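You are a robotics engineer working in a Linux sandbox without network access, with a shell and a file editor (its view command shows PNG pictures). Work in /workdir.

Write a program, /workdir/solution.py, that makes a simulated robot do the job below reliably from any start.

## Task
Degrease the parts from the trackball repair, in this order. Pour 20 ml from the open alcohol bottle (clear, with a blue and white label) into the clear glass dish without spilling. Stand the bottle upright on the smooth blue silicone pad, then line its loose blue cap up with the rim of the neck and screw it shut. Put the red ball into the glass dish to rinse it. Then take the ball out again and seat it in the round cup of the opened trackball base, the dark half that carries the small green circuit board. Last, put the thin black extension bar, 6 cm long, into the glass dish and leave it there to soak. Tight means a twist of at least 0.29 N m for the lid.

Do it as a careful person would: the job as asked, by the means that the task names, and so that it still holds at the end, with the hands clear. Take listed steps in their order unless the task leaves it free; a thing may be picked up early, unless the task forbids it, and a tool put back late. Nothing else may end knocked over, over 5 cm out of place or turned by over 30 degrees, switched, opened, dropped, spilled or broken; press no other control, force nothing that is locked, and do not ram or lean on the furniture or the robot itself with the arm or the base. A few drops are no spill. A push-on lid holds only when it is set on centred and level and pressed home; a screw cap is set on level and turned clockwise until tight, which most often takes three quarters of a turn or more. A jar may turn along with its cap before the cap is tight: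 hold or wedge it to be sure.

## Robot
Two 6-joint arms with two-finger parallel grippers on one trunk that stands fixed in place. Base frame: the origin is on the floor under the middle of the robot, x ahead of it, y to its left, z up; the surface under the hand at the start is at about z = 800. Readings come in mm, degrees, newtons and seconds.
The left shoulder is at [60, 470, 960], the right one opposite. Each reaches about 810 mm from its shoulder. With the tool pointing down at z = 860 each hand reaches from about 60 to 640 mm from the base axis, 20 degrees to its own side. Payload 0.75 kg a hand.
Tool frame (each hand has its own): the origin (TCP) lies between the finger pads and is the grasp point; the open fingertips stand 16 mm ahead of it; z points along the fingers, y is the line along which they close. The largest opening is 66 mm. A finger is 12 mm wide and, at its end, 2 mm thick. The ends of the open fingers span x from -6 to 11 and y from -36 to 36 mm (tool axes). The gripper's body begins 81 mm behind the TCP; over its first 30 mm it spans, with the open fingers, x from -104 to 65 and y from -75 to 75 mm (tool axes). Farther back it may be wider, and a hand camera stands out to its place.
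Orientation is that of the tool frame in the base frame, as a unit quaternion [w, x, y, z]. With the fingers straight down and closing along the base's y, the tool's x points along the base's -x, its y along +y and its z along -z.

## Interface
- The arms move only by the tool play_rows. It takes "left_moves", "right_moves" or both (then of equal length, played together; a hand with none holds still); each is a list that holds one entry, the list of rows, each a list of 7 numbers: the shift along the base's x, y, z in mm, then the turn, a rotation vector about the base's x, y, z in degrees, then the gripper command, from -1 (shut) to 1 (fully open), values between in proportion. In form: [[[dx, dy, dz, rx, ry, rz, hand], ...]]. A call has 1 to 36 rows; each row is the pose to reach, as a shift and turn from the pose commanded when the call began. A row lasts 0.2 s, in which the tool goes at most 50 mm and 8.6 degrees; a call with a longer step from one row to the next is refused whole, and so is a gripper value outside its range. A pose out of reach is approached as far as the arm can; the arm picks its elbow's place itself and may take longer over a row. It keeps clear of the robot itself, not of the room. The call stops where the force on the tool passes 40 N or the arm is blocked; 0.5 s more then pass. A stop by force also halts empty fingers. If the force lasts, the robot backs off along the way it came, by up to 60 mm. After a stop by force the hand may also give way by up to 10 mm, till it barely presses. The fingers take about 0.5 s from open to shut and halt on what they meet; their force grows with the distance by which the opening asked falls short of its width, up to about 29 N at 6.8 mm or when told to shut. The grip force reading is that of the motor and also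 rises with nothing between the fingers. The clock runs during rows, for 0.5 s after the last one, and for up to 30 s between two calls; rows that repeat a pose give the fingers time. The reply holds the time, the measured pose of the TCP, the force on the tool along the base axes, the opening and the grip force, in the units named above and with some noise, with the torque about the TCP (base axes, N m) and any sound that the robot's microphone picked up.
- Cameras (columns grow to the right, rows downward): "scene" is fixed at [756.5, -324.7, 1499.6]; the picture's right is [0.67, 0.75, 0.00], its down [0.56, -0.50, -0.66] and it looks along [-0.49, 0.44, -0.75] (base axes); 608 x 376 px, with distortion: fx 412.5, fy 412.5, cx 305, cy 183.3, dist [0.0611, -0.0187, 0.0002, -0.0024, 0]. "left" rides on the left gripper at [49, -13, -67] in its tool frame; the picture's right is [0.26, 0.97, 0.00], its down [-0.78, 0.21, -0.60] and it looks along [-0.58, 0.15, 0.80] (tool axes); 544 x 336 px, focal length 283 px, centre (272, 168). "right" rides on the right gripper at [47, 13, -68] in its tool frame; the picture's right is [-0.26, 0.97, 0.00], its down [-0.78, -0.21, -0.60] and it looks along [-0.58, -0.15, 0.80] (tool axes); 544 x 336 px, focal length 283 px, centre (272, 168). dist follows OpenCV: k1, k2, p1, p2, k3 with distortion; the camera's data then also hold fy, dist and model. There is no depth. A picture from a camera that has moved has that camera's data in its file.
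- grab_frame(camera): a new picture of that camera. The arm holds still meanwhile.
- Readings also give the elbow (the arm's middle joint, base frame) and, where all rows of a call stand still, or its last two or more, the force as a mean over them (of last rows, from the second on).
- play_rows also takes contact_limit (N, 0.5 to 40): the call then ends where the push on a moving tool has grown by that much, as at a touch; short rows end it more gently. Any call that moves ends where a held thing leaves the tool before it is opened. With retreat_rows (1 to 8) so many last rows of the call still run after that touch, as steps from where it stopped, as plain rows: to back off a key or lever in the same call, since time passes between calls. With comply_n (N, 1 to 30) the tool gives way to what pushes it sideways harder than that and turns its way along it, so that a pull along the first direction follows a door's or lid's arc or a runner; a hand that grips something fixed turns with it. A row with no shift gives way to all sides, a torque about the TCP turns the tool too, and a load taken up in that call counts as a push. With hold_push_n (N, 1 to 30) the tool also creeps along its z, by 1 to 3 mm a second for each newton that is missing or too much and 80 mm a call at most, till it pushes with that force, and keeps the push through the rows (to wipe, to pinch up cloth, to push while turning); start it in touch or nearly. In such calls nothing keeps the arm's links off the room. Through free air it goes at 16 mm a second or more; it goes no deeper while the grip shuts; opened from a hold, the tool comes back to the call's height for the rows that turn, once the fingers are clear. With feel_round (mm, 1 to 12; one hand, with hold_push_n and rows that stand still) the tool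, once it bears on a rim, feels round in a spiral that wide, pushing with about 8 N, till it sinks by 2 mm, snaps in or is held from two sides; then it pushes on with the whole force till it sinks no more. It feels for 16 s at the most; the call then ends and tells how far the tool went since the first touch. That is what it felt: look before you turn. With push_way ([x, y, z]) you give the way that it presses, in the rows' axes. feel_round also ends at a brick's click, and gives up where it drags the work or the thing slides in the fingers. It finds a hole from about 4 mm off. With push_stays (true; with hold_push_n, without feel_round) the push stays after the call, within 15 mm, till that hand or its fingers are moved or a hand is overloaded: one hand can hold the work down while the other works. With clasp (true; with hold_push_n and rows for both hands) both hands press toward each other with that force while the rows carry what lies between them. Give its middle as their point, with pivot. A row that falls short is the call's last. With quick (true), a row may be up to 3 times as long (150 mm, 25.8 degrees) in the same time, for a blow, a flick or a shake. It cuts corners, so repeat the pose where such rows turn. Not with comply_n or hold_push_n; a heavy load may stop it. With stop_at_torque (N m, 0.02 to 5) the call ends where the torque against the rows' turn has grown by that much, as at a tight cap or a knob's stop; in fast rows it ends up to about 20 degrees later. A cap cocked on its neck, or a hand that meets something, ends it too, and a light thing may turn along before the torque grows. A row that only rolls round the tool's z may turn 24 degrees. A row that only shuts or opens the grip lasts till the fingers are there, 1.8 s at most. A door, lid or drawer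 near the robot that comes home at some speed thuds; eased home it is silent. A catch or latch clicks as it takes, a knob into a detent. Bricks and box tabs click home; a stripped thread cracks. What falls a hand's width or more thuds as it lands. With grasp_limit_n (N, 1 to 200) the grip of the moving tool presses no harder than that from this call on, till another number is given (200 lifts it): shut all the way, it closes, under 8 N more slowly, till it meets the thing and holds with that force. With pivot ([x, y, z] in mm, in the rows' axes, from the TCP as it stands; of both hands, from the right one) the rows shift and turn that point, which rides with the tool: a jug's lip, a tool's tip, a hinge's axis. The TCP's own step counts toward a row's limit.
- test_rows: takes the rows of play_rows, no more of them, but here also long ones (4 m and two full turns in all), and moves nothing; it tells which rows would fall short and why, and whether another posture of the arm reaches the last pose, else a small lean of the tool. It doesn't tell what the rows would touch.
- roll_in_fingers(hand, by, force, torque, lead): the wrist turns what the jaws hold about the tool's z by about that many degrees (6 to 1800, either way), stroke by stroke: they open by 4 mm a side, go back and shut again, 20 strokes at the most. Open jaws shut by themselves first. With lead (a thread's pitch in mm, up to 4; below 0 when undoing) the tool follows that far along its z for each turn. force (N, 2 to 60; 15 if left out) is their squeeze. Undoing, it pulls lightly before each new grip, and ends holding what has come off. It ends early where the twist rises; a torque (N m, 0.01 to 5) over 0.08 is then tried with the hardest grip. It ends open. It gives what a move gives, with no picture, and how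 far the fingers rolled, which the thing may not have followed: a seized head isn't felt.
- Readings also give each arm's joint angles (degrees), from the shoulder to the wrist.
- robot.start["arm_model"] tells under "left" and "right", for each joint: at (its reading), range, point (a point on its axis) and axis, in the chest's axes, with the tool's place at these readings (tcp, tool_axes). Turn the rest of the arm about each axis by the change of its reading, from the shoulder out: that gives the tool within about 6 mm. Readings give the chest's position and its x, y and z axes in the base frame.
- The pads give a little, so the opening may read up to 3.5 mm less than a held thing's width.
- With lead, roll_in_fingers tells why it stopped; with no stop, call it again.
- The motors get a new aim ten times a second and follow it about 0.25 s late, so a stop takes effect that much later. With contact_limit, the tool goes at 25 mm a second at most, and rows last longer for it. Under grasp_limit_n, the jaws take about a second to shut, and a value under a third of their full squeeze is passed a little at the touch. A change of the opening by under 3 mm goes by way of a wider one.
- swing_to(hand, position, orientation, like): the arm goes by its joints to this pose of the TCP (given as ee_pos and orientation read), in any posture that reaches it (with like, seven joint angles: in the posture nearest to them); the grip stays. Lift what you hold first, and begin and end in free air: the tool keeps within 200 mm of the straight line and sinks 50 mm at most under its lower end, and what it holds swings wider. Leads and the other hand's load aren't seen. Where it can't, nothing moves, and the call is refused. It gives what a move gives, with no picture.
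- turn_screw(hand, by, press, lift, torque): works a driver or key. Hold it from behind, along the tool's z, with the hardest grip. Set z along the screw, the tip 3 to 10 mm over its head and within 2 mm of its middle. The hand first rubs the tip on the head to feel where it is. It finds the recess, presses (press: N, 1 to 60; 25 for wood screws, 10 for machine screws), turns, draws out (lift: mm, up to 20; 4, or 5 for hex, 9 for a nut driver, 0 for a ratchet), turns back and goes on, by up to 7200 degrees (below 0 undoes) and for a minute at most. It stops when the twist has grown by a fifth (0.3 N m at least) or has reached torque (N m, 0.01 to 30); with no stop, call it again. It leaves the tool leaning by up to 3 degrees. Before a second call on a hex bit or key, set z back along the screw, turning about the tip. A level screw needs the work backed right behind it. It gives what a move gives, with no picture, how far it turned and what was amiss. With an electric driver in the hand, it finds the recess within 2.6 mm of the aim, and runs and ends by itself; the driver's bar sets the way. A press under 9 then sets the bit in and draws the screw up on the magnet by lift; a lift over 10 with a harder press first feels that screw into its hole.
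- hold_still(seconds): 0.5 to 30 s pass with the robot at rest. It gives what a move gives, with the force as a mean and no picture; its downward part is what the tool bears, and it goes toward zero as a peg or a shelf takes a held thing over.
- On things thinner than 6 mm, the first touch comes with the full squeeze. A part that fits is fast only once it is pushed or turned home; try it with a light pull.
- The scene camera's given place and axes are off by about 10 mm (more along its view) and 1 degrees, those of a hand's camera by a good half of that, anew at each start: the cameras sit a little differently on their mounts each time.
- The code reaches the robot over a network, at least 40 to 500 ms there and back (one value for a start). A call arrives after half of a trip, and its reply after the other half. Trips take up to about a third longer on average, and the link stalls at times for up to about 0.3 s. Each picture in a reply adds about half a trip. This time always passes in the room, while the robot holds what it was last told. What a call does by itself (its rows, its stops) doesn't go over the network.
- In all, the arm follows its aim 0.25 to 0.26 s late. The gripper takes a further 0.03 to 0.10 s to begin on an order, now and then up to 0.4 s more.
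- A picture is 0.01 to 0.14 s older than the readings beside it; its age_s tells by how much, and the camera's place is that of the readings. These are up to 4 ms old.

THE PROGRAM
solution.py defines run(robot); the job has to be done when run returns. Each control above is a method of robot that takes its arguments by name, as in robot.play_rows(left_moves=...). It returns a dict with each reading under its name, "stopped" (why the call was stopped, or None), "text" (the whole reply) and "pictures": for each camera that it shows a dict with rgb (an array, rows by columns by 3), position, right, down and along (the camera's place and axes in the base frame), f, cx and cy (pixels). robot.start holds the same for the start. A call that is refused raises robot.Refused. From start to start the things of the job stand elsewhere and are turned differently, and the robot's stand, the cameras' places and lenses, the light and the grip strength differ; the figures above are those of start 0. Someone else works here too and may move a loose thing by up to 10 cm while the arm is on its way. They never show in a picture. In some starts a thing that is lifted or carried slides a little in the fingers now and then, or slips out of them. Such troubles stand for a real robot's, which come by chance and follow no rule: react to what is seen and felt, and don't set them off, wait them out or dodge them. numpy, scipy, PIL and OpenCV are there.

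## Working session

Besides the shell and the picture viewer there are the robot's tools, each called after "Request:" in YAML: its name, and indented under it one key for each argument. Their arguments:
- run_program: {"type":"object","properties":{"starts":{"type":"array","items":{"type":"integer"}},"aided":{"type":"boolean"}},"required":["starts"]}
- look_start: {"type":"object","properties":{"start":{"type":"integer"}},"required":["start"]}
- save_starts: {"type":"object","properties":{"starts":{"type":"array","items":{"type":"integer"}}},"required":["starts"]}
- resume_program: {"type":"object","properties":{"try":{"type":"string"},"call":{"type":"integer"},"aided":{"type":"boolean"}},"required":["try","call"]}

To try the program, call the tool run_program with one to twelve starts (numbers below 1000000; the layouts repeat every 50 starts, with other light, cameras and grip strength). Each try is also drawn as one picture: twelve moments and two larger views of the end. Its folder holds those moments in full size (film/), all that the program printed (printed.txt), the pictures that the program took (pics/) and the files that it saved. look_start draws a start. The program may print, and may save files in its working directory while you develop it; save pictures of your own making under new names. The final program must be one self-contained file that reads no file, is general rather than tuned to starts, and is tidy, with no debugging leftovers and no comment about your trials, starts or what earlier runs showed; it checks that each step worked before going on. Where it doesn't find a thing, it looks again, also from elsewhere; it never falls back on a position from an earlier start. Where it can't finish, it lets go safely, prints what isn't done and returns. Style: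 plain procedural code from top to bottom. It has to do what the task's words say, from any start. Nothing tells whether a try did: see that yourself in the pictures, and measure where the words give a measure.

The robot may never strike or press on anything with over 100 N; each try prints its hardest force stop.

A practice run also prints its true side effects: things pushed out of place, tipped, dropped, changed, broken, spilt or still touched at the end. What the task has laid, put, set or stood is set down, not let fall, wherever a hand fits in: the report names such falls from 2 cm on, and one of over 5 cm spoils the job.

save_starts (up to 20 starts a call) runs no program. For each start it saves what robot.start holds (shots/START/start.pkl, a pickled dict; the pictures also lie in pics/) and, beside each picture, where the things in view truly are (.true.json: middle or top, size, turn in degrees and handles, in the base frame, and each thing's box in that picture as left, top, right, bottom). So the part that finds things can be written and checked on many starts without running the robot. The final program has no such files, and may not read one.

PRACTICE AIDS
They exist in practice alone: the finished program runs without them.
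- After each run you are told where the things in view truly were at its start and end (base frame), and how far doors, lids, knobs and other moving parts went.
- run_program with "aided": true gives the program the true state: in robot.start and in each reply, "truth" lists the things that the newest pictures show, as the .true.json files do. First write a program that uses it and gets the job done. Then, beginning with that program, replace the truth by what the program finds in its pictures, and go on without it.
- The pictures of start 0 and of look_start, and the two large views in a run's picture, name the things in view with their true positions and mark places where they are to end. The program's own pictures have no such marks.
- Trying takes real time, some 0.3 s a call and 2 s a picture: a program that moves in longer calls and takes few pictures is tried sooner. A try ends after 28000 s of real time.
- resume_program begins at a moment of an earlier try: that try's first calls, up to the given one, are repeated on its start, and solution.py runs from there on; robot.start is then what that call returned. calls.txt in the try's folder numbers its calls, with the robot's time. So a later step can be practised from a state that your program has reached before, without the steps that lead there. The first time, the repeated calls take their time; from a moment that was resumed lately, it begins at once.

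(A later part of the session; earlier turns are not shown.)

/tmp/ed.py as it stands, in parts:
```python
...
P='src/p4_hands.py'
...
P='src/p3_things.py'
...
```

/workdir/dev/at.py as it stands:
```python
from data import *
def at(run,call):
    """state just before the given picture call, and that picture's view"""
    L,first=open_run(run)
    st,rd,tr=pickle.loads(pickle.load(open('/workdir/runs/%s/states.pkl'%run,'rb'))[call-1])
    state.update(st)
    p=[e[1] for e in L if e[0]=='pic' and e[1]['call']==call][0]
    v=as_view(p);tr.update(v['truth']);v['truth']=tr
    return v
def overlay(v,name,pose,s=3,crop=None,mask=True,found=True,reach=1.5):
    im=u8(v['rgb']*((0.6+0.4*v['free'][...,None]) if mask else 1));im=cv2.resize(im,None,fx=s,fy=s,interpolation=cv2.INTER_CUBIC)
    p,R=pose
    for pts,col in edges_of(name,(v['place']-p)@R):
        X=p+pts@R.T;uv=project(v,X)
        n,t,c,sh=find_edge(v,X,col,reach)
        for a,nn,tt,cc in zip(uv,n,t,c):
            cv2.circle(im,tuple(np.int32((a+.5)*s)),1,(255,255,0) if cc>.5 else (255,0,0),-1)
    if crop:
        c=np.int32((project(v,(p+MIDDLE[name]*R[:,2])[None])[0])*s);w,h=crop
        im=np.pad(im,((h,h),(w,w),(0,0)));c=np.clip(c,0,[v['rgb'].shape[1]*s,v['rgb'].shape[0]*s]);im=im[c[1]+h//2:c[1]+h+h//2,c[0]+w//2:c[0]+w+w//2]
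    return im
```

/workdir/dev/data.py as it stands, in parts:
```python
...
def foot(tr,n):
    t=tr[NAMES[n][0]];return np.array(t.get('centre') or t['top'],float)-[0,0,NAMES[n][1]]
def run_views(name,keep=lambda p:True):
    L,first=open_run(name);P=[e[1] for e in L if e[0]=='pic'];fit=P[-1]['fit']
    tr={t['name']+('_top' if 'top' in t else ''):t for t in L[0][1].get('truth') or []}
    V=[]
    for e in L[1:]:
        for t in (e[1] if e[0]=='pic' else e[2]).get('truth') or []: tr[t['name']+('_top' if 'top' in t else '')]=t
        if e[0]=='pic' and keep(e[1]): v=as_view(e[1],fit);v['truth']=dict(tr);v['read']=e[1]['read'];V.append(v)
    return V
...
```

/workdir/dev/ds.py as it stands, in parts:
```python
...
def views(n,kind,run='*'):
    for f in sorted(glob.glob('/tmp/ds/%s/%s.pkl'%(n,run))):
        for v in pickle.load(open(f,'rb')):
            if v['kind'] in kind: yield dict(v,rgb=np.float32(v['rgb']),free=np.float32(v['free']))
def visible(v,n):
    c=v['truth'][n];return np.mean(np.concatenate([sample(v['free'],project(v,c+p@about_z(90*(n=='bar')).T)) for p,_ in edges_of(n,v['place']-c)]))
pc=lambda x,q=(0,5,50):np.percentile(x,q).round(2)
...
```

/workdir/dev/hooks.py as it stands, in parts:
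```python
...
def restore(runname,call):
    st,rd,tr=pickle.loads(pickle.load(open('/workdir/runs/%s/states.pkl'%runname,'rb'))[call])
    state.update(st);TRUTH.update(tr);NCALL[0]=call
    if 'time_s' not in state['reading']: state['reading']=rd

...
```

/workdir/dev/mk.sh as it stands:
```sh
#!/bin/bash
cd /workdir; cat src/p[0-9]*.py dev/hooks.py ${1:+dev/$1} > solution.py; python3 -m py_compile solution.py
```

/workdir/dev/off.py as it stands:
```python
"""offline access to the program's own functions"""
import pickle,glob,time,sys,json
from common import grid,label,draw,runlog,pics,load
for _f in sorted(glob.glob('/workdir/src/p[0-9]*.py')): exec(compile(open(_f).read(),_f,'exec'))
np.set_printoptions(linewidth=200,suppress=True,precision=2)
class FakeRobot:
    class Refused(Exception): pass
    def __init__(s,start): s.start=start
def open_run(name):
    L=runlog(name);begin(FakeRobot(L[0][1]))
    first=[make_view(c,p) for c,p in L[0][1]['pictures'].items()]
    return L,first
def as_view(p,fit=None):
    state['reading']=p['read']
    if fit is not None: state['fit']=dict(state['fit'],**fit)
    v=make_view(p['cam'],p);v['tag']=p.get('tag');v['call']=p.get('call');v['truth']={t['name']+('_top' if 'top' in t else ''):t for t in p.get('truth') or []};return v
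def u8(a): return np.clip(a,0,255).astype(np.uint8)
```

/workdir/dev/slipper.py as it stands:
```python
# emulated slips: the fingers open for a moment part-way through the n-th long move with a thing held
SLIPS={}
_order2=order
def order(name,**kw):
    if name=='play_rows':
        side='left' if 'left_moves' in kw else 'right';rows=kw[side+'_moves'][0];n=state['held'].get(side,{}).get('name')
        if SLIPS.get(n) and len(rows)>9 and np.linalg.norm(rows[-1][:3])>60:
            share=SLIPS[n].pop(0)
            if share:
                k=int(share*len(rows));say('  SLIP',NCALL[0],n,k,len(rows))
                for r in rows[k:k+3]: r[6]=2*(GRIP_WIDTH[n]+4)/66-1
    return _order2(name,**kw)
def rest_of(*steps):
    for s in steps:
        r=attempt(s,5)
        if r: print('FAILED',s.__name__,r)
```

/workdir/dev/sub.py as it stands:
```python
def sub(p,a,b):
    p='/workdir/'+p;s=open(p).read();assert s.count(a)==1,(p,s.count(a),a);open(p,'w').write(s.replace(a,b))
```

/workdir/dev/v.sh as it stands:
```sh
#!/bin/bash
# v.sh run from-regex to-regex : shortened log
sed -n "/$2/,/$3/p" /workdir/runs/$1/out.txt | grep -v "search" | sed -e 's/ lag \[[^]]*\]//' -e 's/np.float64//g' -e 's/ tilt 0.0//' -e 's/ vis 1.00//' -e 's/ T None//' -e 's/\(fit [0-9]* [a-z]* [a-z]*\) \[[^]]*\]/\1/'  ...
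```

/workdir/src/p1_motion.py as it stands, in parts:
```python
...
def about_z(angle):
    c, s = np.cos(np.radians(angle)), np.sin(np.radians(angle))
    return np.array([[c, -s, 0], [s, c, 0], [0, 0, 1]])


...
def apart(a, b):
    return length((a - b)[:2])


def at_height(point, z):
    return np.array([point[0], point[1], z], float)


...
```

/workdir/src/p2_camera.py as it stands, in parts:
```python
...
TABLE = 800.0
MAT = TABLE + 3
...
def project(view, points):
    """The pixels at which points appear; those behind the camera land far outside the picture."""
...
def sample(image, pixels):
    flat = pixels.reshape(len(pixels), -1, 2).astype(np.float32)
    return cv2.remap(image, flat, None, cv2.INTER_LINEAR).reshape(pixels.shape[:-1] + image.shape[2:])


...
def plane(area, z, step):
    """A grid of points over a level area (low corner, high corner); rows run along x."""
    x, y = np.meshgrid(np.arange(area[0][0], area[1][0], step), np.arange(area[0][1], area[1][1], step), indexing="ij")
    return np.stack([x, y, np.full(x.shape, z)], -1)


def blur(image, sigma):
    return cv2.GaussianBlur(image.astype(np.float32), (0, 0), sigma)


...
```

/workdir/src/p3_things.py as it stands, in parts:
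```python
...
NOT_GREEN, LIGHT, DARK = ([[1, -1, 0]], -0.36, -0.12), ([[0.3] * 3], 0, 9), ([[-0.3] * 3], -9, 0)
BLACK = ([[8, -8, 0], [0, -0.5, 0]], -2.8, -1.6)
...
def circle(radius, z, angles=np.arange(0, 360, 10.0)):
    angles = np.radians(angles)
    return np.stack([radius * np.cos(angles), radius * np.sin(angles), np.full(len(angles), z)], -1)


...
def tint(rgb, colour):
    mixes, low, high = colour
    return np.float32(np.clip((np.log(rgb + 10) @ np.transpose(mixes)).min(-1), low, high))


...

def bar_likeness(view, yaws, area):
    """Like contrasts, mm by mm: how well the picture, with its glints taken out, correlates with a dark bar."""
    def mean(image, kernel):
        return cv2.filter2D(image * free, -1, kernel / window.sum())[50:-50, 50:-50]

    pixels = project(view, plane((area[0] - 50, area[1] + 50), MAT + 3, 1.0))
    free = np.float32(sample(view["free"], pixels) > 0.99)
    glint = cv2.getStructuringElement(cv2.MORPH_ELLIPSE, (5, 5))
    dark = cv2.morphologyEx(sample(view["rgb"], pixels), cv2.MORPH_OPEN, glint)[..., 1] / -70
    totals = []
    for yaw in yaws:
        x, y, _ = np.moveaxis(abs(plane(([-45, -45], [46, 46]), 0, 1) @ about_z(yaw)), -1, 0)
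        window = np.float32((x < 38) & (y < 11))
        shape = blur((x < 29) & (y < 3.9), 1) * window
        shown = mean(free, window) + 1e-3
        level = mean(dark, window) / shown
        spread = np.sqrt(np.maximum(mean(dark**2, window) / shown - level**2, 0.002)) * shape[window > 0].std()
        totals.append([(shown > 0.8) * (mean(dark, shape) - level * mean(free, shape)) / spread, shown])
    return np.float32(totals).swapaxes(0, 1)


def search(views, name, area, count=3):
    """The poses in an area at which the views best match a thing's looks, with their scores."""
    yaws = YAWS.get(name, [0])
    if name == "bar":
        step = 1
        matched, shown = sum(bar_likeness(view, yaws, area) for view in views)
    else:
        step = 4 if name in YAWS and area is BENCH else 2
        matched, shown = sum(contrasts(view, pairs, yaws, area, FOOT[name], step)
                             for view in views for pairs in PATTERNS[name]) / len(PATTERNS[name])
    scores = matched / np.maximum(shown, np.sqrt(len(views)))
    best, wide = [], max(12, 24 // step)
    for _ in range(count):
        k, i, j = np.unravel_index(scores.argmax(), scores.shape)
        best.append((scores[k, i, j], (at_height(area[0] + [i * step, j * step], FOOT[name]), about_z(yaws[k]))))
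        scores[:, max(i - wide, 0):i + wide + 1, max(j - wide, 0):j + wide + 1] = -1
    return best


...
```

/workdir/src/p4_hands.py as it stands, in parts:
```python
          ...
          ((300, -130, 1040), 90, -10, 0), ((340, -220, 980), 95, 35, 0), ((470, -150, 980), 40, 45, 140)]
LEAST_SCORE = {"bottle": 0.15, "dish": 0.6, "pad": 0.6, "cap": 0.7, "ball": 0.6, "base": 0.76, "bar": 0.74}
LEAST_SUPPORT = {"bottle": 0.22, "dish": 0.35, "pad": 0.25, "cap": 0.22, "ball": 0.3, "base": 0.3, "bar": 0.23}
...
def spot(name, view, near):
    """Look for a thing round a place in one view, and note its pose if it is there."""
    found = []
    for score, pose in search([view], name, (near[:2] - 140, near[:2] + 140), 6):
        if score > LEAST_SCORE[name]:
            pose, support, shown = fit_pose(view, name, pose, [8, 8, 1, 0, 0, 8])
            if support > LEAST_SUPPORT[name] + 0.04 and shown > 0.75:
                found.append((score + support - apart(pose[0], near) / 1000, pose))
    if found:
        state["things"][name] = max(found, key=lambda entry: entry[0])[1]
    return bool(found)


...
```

View /workdir/view/a.png

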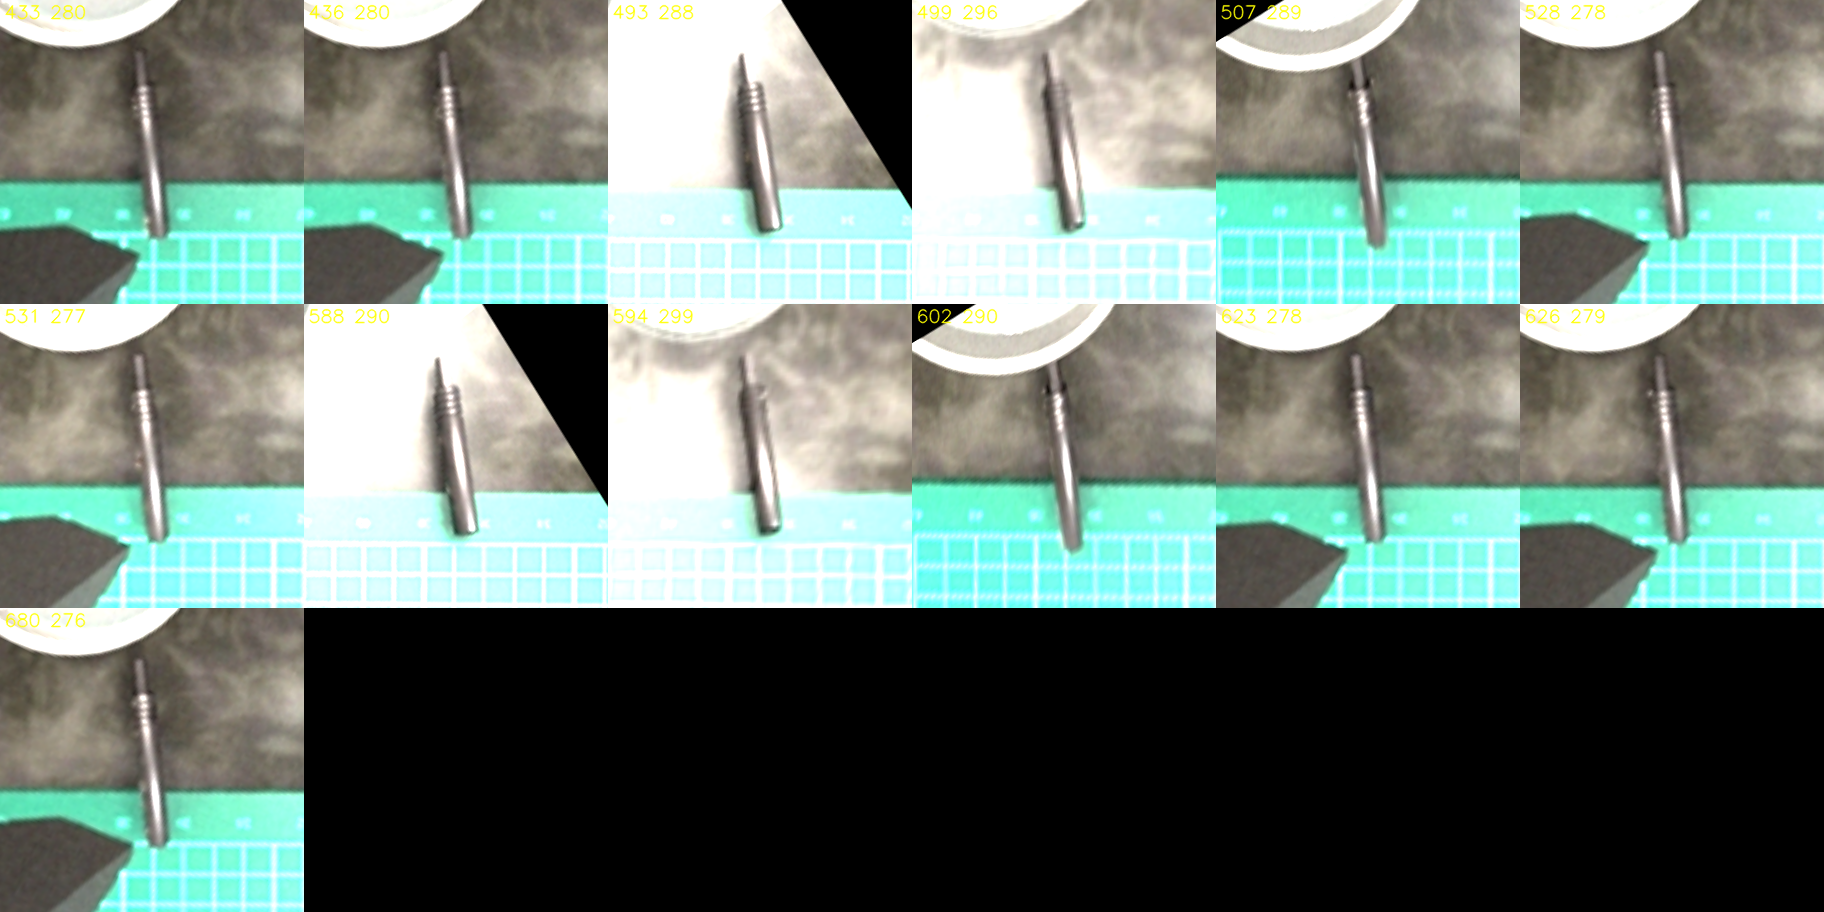

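```bash
cd /workdir/dev && nproc && python3 ds.py && cat > t_bar.py <<'E'
from ds import *
import off,multiprocessing as mp
cv2.setNumThreads(1)
VS=[]
for v in views('bar',['spot'],'02[0-4]*'):
    if v['camera']!='scene' and visible(v,'bar')>.8: VS.append(('dish' if v['truth']['bar'][0]<500 else 'mat',v,v['truth']['bar']))
VS=VS[::2]
for v in run_views('025_start24',lambda p:p['call'] in (433,439,493,499,507,588,594,602,662,719,445,448,451)):
    v['run']='025';VS.append(('table',v,foot(v['truth'],'bar')))
E=lambda n:cv2.getStructuringElement(cv2.MORPH_ELLIPSE,(n,n))
def like(view,yaws,area,mode):
    def mean(image, kernel):
        return cv2.filter2D(image * free, -1, kernel / window.sum())[50:-50, 50:-50]
    pixels = project(view, plane((area[0] - 50, area[1] + 50), MAT + 3, 1.0))
    free = np.float32(sample(view["free"], pixels) > 0.99)
    g=cv2.morphologyEx(sample(view["rgb"], pixels), cv2.MORPH_OPEN, E(mode[1]))[..., 1]
    if mode[0]==0: dark=g/-70;floor=.002
    else:
        g=np.log(g+10);dark=np.tanh((cv2.morphologyEx(g,cv2.MORPH_CLOSE,E(mode[2]))-g)/mode[0]);floor=mode[3]
    totals = []
    for yaw in yaws:
        x, y, _ = np.moveaxis(abs(plane(([-45, -45], [46, 46]), 0, 1) @ about_z(yaw)), -1, 0)
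        window = np.float32((x < (38 if mode[0]==0 else 44)) & (y < 11))
        shape = blur((x < 29) & (y < 3.9), 1) * window
        shown = mean(free, window) + 1e-3
        level = mean(dark, window) / shown
        spread = np.sqrt(np.maximum(mean(dark**2, window) / shown - level**2, floor)) * shape[window > 0].std()
        totals.append((shown > 0.8) * (mean(dark, shape) - level * mean(free, shape)) / spread)
    return np.max(totals,0)
MODES=[(0,5),(.3,5,15,.02),(.3,7,15,.02),(.2,5,15,.04),(.2,7,15,.04),(.5,7,15,.01),(.3,7,19,.02)]
def one(k):
    kind,v,c=VS[k];o=[]
    for m in MODES:
        s=like(v,range(0,180,5),(c[:2]-140,c[:2]+140),m);t=s[130:151,130:151].max();s[100:181,100:181]=0;o.append((t,s.max()))
    return o
with mp.Pool() as P: R=np.array(P.map(one,range(len(VS))))
K=np.array([k for k,_,_ in VS])
for i,m in enumerate(MODES):
    print(m,*[(k,(K==k).sum().item(),pc(R[K==k,i,0]).tolist()) for k in('mat','dish')],'false',pc(R[:,i,1],(50,90,100)),'\n    table',R[K=='table',i,0].round(2))
E
time python3 t_bar.py 2>&1 | sed 's/\(\.[0-9][0-9]\)[0-9]*/\1/g'
```

```text
2
(0, 5) ('mat', 21, [0.82, 0.83, 0.87]) ('dish', 9, [0.89, 0.9, 0.94]) false [0.54 0.63 0.68] 
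    table [ 0.44  0.55 -0.    0.   -0.    0.7   0.67  0.45  0.71  0.66  0.46  0.12  0.  ]
(0.3, 5, 15, 0.02) ('mat', 21, [0.82, 0.82, 0.86]) ('dish', 9, [0.89, 0.9, 0.94]) false [0.71 0.74 0.76] 
    table [ 0.45  0.71 -0.    0.    0.    0.83  0.79  0.49  0.83  0.8   0.53  0.19  0.  ]
(0.3, 7, 15, 0.02) ('mat', 21, [0.83, 0.84, 0.87]) ('dish', 9, [0.9, 0.9, 0.94]) false [0.72 0.76 0.79] 
    table [ 0.53  0.73 -0.    0.    0.    0.84  0.82  0.57  0.84  0.83  0.7   0.13 -0.  ]
(0.2, 5, 15, 0.04) ('mat', 21, [0.75, 0.76, 0.8]) ('dish', 9, [0.88, 0.89, 0.93]) false [0.7  0.74 0.75] 
    table [ 0.44  0.67 -0.    0.    0.    0.81  0.75  0.49  0.81  0.76  0.55  0.18  0.  ]
(0.2, 7, 15, 0.04) ('mat', 21, [0.77, 0.78, 0.84]) ('dish', 9, [0.89, 0.9, 0.93]) false [0.72 0.76 0.77] 
    table [ 0.53  0.7  -0.    0.   -0.    0.82  0.79  0.55  0.83  0.79  0.7   0.13  0.  ]
(0.5, 7, 15, 0.01) ('mat', 21, [0.87, 0.89, 0.91]) ('dish', 9, [0.9, 0.91, 0.95]) false [0.72 0.76 0.8 ] 
    table [ 0.54  0.74 -0.    0.    0.    0.84  0.84  0.58  0.85  0.84  0.69  0.13 -0.  ]
(0.3, 7, 19, 0.02) ('mat', 21, [0.77, 0.78, 0.87]) ('dish', 9, [0.9, 0.9, 0.94]) false [0.7  0.76 0.77] 
    table [ 0.54  0.72 -0.    0.   -0.    0.83  0.81  0.64  0.83  0.81  0.72  0.07 -0.  ]
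real	2m24.529s
user	4m24.367s
sys	0m0.386s
```

```bash
cd /workdir/dev && python3 - <<'E'
s=open('t_bar.py').read()
s=s.replace('''    g=cv2.morphologyEx(sample(view["rgb"], pixels), cv2.MORPH_OPEN, E(mode[1]))[..., 1]
    if mode[0]==0: dark=g/-70;floor=.002
    else:
        g=np.log(g+10);dark=np.tanh((cv2.morphologyEx(g,cv2.MORPH_CLOSE,E(mode[2]))-g)/mode[0]);floor=mode[3]
''','''    g=tint(cv2.morphologyEx(sample(view["rgb"], pixels), cv2.MORPH_OPEN, E(mode[1])),BLACK) if mode[5] else cv2.morphologyEx(tint(sample(view["rgb"], pixels),BLACK), cv2.MORPH_CLOSE, E(mode[1]))
    dark=np.tanh(cv2.morphologyEx(g,cv2.MORPH_TOPHAT,E(mode[2]))/mode[0]);floor=mode[3]
''').replace("window = np.float32((x < (38 if mode[0]==0 else 44)) & (y < 11))","window = np.float32((x < 44) & (y < 11))*np.float32(1+mode[4]*((x>33)&(y<4)))").replace("shape[window > 0].std()","np.sqrt(np.cov((shape/np.maximum(window,1)).ravel(),aweights=window.ravel()))")
s=s.replace("MODES=[(0,5),(.3,5,15,.02),(.3,7,15,.02),(.2,5,15,.04),(.2,7,15,.04),(.5,7,15,.01),(.3,7,19,.02)]","MODES=[(.25,7,15,.01,0,1),(.25,7,15,.01,3,1),(.15,7,15,.02,3,1),(.25,7,15,.01,3,0),(.15,7,15,.02,3,0)]")
s=s.replace("o.append((t,s.max()))","o.append((t,s.max(),*(c[:2]-140+np.unravel_index(s.argmax(),s.shape))))")
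s+="    print('    ',R[R[:,i,1].argsort()[-5:],i,1:].round(2).tolist())\n"
open('t_bar.py','w').write(s)
E
time python3 t_bar.py 2>&1 | sed 's/\(\.[0-9][0-9]\)[0-9]*/\1/g'
```

```text
(0.25, 7, 15, 0.01, 0, 1) ('mat', 21, [0.7, 0.74, 0.89]) ('dish', 9, [0.9, 0.91, 0.95]) false [0.69 0.75 0.77] 
    table [ 0.55  0.66  0.   -0.   -0.    0.81  0.8   0.6   0.82  0.8   0.69  0.15  0.  ]
     [[0.75, 549.0, -180.0], [0.75, 546.0, -177.0], [0.76, 495.0, -32.0], [0.77, 549.0, -74.0], [0.77, 496.0, -60.0]]
(0.25, 7, 15, 0.01, 3, 1) ('mat', 21, [0.72, 0.74, 0.89]) ('dish', 9, [0.91, 0.91, 0.95]) false [0.68 0.72 0.77] 
    table [0.55 0.63 0.   0.   0.   0.83 0.8  0.62 0.84 0.81 0.71 0.2  0.17]
     [[0.72, 351.0, -301.0], [0.73, 496.0, -60.0], [0.75, 530.0, -231.0], [0.75, 531.0, -227.0], [0.77, 533.0, -229.0]]
(0.15, 7, 15, 0.02, 3, 1) ('mat', 21, [0.69, 0.72, 0.9]) ('dish', 9, [0.9, 0.91, 0.94]) false [0.68 0.72 0.76] 
    table [0.55 0.6  0.   0.   0.   0.84 0.79 0.62 0.84 0.8  0.74 0.2  0.17]
     [[0.72, 495.0, -32.0], [0.73, 351.0, -301.0], [0.74, 530.0, -231.0], [0.75, 531.0, -226.0], [0.76, 533.0, -229.0]]
(0.25, 7, 15, 0.01, 3, 0) ('mat', 21, [0.74, 0.76, 0.92]) ('dish', 9, [0.91, 0.91, 0.95]) false [0.69 0.72 0.77] 
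    table [ 0.55  0.65  0.   -0.    0.    0.83  0.81  0.62  0.84  0.81  0.72  0.2   0.17]
     [[0.72, 351.0, -301.0], [0.73, 496.0, -60.0], [0.75, 530.0, -231.0], [0.75, 531.0, -227.0], [0.77, 533.0, -229.0]]
(0.15, 7, 15, 0.02, 3, 0) ('mat', 21, [0.72, 0.73, 0.92]) ('dish', 9, [0.9, 0.91, 0.94]) false [0.69 0.72 0.76] 
    table [0.55 0.62 0.   0.   0.   0.84 0.8  0.62 0.85 0.81 0.75 0.2  0.17]
     [[0.72, 495.0, -32.0], [0.73, 351.0, -301.0], [0.74, 530.0, -231.0], [0.75, 531.0, -226.0], [0.76, 533.0, -229.0]]
real	1m47.362s
user	3m9.440s
sys	0m0.295s
```

```bash
cd /workdir/dev && python3 - <<'E'
import re
s=open('t_bar.py').read()
a=s.index("    g=tint(");b=s.index("    totals = []")
s=s[:a]+'''    g=cv2.morphologyEx(sample(view["rgb"], pixels), cv2.MORPH_OPEN, E(mode[1]))[..., 1]
    g=np.log(g+10) if mode[0]==0 else ((g+10)/70)**mode[0]/mode[0]
    dark=cv2.morphologyEx(g,cv2.MORPH_BLACKHAT,E(mode[2])) if mode[2] else -g;floor=mode[3]
    if mode[5]: dark=np.tanh(dark/mode[5])*mode[5]
'''+s[b:]
s=re.sub(r"MODES=\[.*\]","MODES=[(0,7,15,.002,3,0),(0,7,15,.005,3,.5),(0,7,15,.01,3,.5),(1,7,15,.005,3,0),(0,7,15,.01,3,1),(0,7,0,.005,3,0)]",s)
open('t_bar.py','w').write(s)
E
time python3 t_bar.py 2>&1 | sed 's/\(\.[0-9][0-9]\)[0-9]*/\1/g'
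```

```text
(0, 7, 15, 0.00, 3, 0) ('mat', 21, [0.91, 0.92, 0.94]) ('dish', 9, [0.91, 0.91, 0.94]) false [0.69 0.73 0.8 ] 
    table [ 0.53  0.69  0.   -0.    0.    0.83  0.81  0.58  0.83  0.81  0.68  0.18  0.15]
     [[0.73, 383.0, 14.0], [0.75, 530.0, -231.0], [0.76, 531.0, -227.0], [0.77, 533.0, -229.0], [0.8, 497.0, -60.0]]
(0, 7, 15, 0.00, 3, 0.5) ('mat', 21, [0.88, 0.89, 0.92]) ('dish', 9, [0.91, 0.91, 0.95]) false [0.67 0.73 0.77] 
    table [ 0.53  0.68  0.   -0.   -0.    0.85  0.84  0.59  0.86  0.84  0.71  0.13  0.12]
     [[0.73, 383.0, 14.0], [0.75, 530.0, -231.0], [0.75, 531.0, -227.0], [0.77, 533.0, -229.0], [0.77, 497.0, -61.0]]
(0, 7, 15, 0.01, 3, 0.5) ('mat', 21, [0.88, 0.89, 0.92]) ('dish', 9, [0.91, 0.91, 0.95]) false [0.6  0.68 0.77] 
    table [ 0.53  0.68  0.   -0.   -0.    0.85  0.84  0.59  0.86  0.84  0.71  0.09  0.08]
     [[0.68, 685.0, 33.0], [0.68, 689.0, -7.0], [0.7, 687.0, 44.0], [0.7, 307.0, -104.0], [0.77, 497.0, -61.0]]
(1, 7, 15, 0.00, 3, 0) ('mat', 21, [0.9, 0.9, 0.93]) ('dish', 9, [0.92, 0.92, 0.95]) false [0.65 0.72 0.81] 
    table [0.52 0.59 0.   0.   0.   0.79 0.8  0.56 0.79 0.79 0.63 0.11 0.09]
     [[0.72, 494.0, -39.0], [0.72, 498.0, -31.0], [0.72, 307.0, -104.0], [0.75, 495.0, -32.0], [0.81, 497.0, -59.0]]
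(0, 7, 15, 0.01, 3, 1) ('mat', 21, [0.91, 0.92, 0.94]) ('dish', 9, [0.91, 0.92, 0.95]) false [0.61 0.69 0.79] 
    table [ 0.53  0.69  0.    0.   -0.    0.84  0.83  0.59  0.85  0.83  0.69  0.09  0.09]
     [[0.69, 687.0, 44.0], [0.7, 307.0, -104.0], [0.7, 638.0, -143.0], [0.72, 384.0, 14.0], [0.79, 497.0, -60.0]]
(0, 7, 0, 0.00, 3, 0) ('mat', 21, [0.61, 0.73, 0.82]) ('dish', 9, [0.8, 0.8, 0.84]) false [0.54 0.6  0.61] 
    table [ 0.52  0.58  0.    0.   -0.    0.73  0.67  0.52  0.73  0.66  0.54  0.29  0.28]
     [[0.6, 669.0, 56.0], [0.6, 693.0, 71.0], [0.61, 653.0, 14.0], [0.61, 594.0, 90.0], [0.61, 637.0, -143.0]]
real	2m39.721s
user	3m36.644s
sys	0m0.363s
```

```bash
cd /workdir/dev && python3 - <<'E'
from sub import sub
p='/workdir/src/p3_things.py'
s=open(p).read()
a=s.index('def bar_likeness');b=s.index('def search')
s=s[:a]+'''def bar_likeness(view, yaws, area):
    """Like contrasts, mm by mm: how well the picture's narrow dark streaks, glints left out, correlate with a bar."""
    def mean(image, kernel):
        return cv2.filter2D(image * free, -1, kernel)[50:-50, 50:-50]

    pixels = project(view, plane((area[0] - 50, area[1] + 50), MAT + 3, 1.0))
    free = np.float32(sample(view["free"], pixels) > 0.99)
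    dark = np.log(sample(view["rgb"], pixels)[..., 1] + 10)
    for operation, width in ((cv2.MORPH_OPEN, 7), (cv2.MORPH_BLACKHAT, 15)):
        dark = cv2.morphologyEx(dark, operation, cv2.getStructuringElement(cv2.MORPH_ELLIPSE, (width, width)))
    totals = []
    for yaw in yaws:
        x, y, _ = np.moveaxis(abs(plane(([-45, -45], [46, 46]), 0, 1) @ about_z(yaw)), -1, 0)
        weight = np.float32((x < 44) * (y < 11) * (1 + 3 * (x > 33) * (y < 4)))
        weight /= weight.sum()
        shape = blur((x < 29) & (y < 3.9), 1)
        shape /= np.sqrt((weight * shape**2).sum() - (weight * shape).sum()**2)
        shown = mean(free, weight) + 1e-3
        level = mean(dark, weight) / shown
        spread = np.sqrt(np.maximum(mean(dark**2, weight) / shown - level**2, 0.01))
        likeness = (mean(dark, weight * shape) - level * mean(free, weight * shape)) / spread
        totals.append([(shown > 0.8) * likeness, shown])
    return np.float32(totals).swapaxes(0, 1)


def ground(view, place):
    """The point of the bench under a place, be it on the green mat or on the bare table."""
    green = tint(sample(view["rgb"], project(view, place + circle(12, 0))), NOT_GREEN) < -0.2
    return at_height(place, MAT if green.mean() > 0.3 else TABLE)


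'''+s[b:]
open(p,'w').write(s)
p='/workdir/src/p4_hands.py'
sub(p,'"bar": 0.74}','"bar": 0.78}')
sub(p,'''        if score > LEAST_SCORE[name]:
            pose, support''','''        if score > LEAST_SCORE[name]:
            if name == "bar":
                pose = ground(view, pose[0]), pose[1]
            pose, support''')
E
cat > t_bar2.py <<'E'
from ds import *
import multiprocessing as mp
cv2.setNumThreads(1)
VS=[]
for v in views('bar',['spot'],'0[12][0-49]*'):
    if v['camera']!='scene' and visible(v,'bar')>.8: VS.append(('dish' if v['truth']['bar'][0]<500 else 'mat',v,v['truth']['bar']))
for v in run_views('025_start24',lambda p:p['call'] in (433,439,493,499,507,588,594,602,662,719)):
    v['run']='025';VS.append(('table',v,foot(v['truth'],'bar')))
    if v['call']>650: VS.append(('seam',v,np.array([213.,-150,800])))
def one(k):
    kind,v,c=VS[k];r=search([v],'bar',(c[:2]-140,c[:2]+140),6)
    t=[(s,p) for s,p in r if apart(p[0],c)<12];fl=[s for s,p in r if apart(p[0],c)>=12]
    g=np.mean(tint(sample(v["rgb"], project(v, t[0][1][0] + circle(12, 0))), NOT_GREEN) < -0.2) if t else 0
    return t[0][0] if t else 0,max(fl),g
with mp.Pool() as P: R=np.array(P.map(one,range(len(VS))),float)
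K=np.array([k for k,_,_ in VS])
for k in('mat','dish'): print(k,(K==k).sum(),np.sort(R[K==k,0])[:6],np.sort(R[K==k,1])[-6:],pc(R[K==k,2],(0,50,100)))
print(R[K=='table'].T,R[K=='seam'])
E
time python3 t_bar2.py
```

```text
mat 42 [0.88 0.9  0.9  0.92 0.92 0.92] [0.69 0.69 0.7  0.7  0.7  0.78] [0.64 0.83 0.86]
dish 25 [0.9  0.91 0.91 0.91 0.91 0.92] [0.67 0.69 0.69 0.7  0.71 0.8 ] [0. 0. 0.]
[[0.53 0.   0.83 0.81 0.58 0.83 0.81 0.68 0.   0.  ]
 [0.73 0.72 0.62 0.65 0.61 0.61 0.66 0.63 0.53 0.52]
 [0.   0.   0.03 0.   0.17 0.   0.   0.11 0.   0.  ]] [[0.39 0.72 0.  ]
 [0.47 0.7  0.  ]]Traceback (most recent call last):
  File "<stdin>", line 39, in <module>
  File "/workdir/dev/sub.py", line 2, in sub
    p='/workdir/'+p;s=open(p).read();assert s.count(a)==1,(p,s.count(a),a);open(p,'w').write(s.replace(a,b))
                      ~~~~^^^
FileNotFoundError: [Errno 2] No such file or directory: '/workdir//workdir/src/p4_hands.py'

real	0m41.729s
user	1m17.859s
sys	0m0.591s
```

```bash
cd /workdir/dev && python3 - <<'E'
from sub import sub
p='src/p4_hands.py'
sub(p,'"bar": 0.74}','"bar": 0.78}')
sub(p,'''        if score > LEAST_SCORE[name]:
            pose, support''','''        if score > LEAST_SCORE[name]:
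            if name == "bar":
                pose = ground(view, pose[0]), pose[1]
            pose, support''')
E
cat slipper.py > e11.py; cat >> e11.py <<'E'
def exp(robot):
    restore('025_start24',430)
    rest_of(soak_bar,clear_hands)
E
./mk.sh e11.py; sed -n '425,433p' ../runs/025_start24/calls.txt | cut -c1-120; head -3 ../runs/025_start24/calls.txt | cut -c1-120
```

```text
425 803.2 s play_rows
426 805.0 s play_rows
427 808.9 s play_rows
428 809.8 s swing_to
429 811.2 s play_rows
430 812.3 s play_rows
431 818.6 s play_rows
432 819.6 s play_rows
433 819.7 s grab_frame
1 0.9 s swing_to
2 1.7 s swing_to
3 5.4 s play_rows
```

Request:
resume_program:
  try: "025_start24"
  call: 430
  aided: true

```text
start 24: the program ran to its end; ended at 889 s after 42 calls; force stops 0; side effects: none; picture: runs/026_start24/film.png
truly, at the start (base frame, mm): alcohol bottle middle [265.0, -38.0, 854.0], turned -37.0 degrees; glass dish middle [407.0, -133.0, 811.0], turned -79.0 degrees; blue silicone pad top [420.0, 100.0, 803.0], turned -90.0 degrees; red trackball ball middle [500.0, -240.0, 824.0], turned -90.0 degrees; trackball's ball cup top [591.0, -5.0, 807.0], turned -90.0 degrees; black extension bar middle [558.0, -100.0, 807.0], turned -90.0 degrees; blue silicone pad middle [420.0, 100.0, 801.0], turned -90.0 degrees; lid middle [460.0, -30.0, 808.0], turned -90.0 degrees; small white dish middle [500.0, -240.0, 810.0], turned -90.0 degrees; battery test button middle [512.0, -300.0, 819.0], slid to -0.0 (shut 0.0, open 2.0); trackball base middle [614.0, -21.0, 814.0], turned -90.0 degrees; battery tester middle [550.0, -300.0, 816.0], turned -90.0 degrees
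truly, at the end (base frame, mm): alcohol bottle middle [414.0, 90.0, 857.0], turned -45.0 degrees; glass dish middle [407.0, -133.0, 811.0], turned -79.0 degrees; blue silicone pad top [425.0, 97.0, 803.0], turned -90.0 degrees; trackball's ball cup top [596.0, -4.0, 807.0], turned -93.0 degrees; black extension bar middle [399.0, -134.0, 808.0], turned -75.0 degrees; battery test button middle [512.0, -300.0, 819.0], slid to -0.0 (shut 0.0, open 2.0); lid middle [414.0, 90.0, 907.0], turned -37.0 degrees; small white dish middle [500.0, -240.0, 810.0], turned -90.0 degrees; battery tester middle [550.0, -300.0, 816.0], turned -90.0 degrees; cooling fan rotor middle [560.0, -440.0, 810.0], turned to -0.0 degrees (shut 0.0, open 360.0); small cooling fan middle [560.0, -440.0, 809.0], turned -90.0 degrees; blue silicone pad middle [425.0, 97.0, 801.0], turned -90.0 degrees; charge button middle [540.0, -600.0, 825.0], slid to -0.0 (shut 0.0, open 2.0); battery charger middle [570.0, -580.0, 819.0], turned -90.0 degrees
truly, parts that move: battery test button slides from 0 (shut) to 2 (open) mm: -0 at the start, -0 to -0 on the way, -0 at the end; scroll wheel turns from 0 (shut) to 360 (open) degrees: 0 at the start, 0 to 0 on the way, 0 at the end; cooling fan rotor turns from 0 (shut) to 360 (open) degrees: -0 at the start, -0 to -0 on the way, -0 at the end; charge button slides from 0 (shut) to 2 (open) mm: -0 at the start, -0 to -0 on the way, -0 at the end
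```

```bash
cd /workdir && cat runs/026_start24/printed.txt; grep -c . runs/026_start24/out.txt; grep "search.*bar" runs/026_start24/out.txt | cut -c1-90; dev/v.sh 026_start24 "soak_bar" "ZZZ" 200 | grep -v room; dev/mk.sh
```

```text
28
  search 436 bar 1 0.71[489 -101] 0.56[470 -225] 0.49[306 -234] 0.46[514 -97] 0.41[365 -10
  search 439 bar 1 0.80[498 -101] 0.65[449 -126] 0.49[458 5] 0.44[523 -91] 0.39[483 1] 0.3
  search 466 bar 1 0.91[398 -134] 0.56[469 -226] 0.46[366 -108] 0.45[307 -234] 0.41[493 -5
> 430 817.2 soak_bar
  fit 433 dish r moved [0.4 -0.3 0.5] sup 0.92 err [-3.7 -1.1 0.5] T 0
  fit 439 bar r moved [-5.5 -1.9 -0.1] sup 0.36 err [3.2 -2.3 0.6] T 85
> grasp right bar lean 0 swing -24
  fit 442 bar r moved [-4.3 -1.1 -0.0] sup 0.41 err [-1.1 -3.5 0.5] T 85
  fit 444 bar r moved [2.1 0.8 0.0] sup 0.37 err [1.0 -2.6 0.5] T 85
  @ 448  right [490.0 -103.4 818.2] err [-2.2 -0.1 0.9] [-0.2 0.2 0.1] q [42 54 51 -4 75 26] F [-2.8 -2.3 -0.3] M [0.20 -0.30 0.00] gap 7.1
    bar[490 -104 806]/85/-73.0
  fit 450 bar r moved [4.5 1.2 -1.3] tilt 2.9 sup 0.45 vis 0.30 err [4.8 1.1 -1.0] T 86
> 450 852.0 carry right
  fit 452 dish r moved [-0.0 -0.1 -0.3] sup 0.77 vis 0.54 err [-3.7 -1.2 0.2] T 0
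  fit 453 bar r moved [-0.2 0.7 4.1] tilt 5.3 sup 0.69 vis 0.25 err [5.1 1.9 3.4] T 89
  @ 456  right [400.1 -134.7 820.1] q [46 37 83 -2 62 31] F [7.3 9.3 17.1] M [-0.53 0.61 0.05] gap 6.2
< release bar[399 -135 809]/88/-76.0 -> bar[399 -134 808]/90/-75.0
  fit 463 dish r moved [0.3 0.2 0.5] sup 0.97 err [-3.4 -0.9 0.5] T 0
  fit 466 bar r moved [-1.5 -1.1 0.1] sup 0.64 err [-2.6 -1.3 -4.2] T 90
> 466 877.0 clear_hands
```

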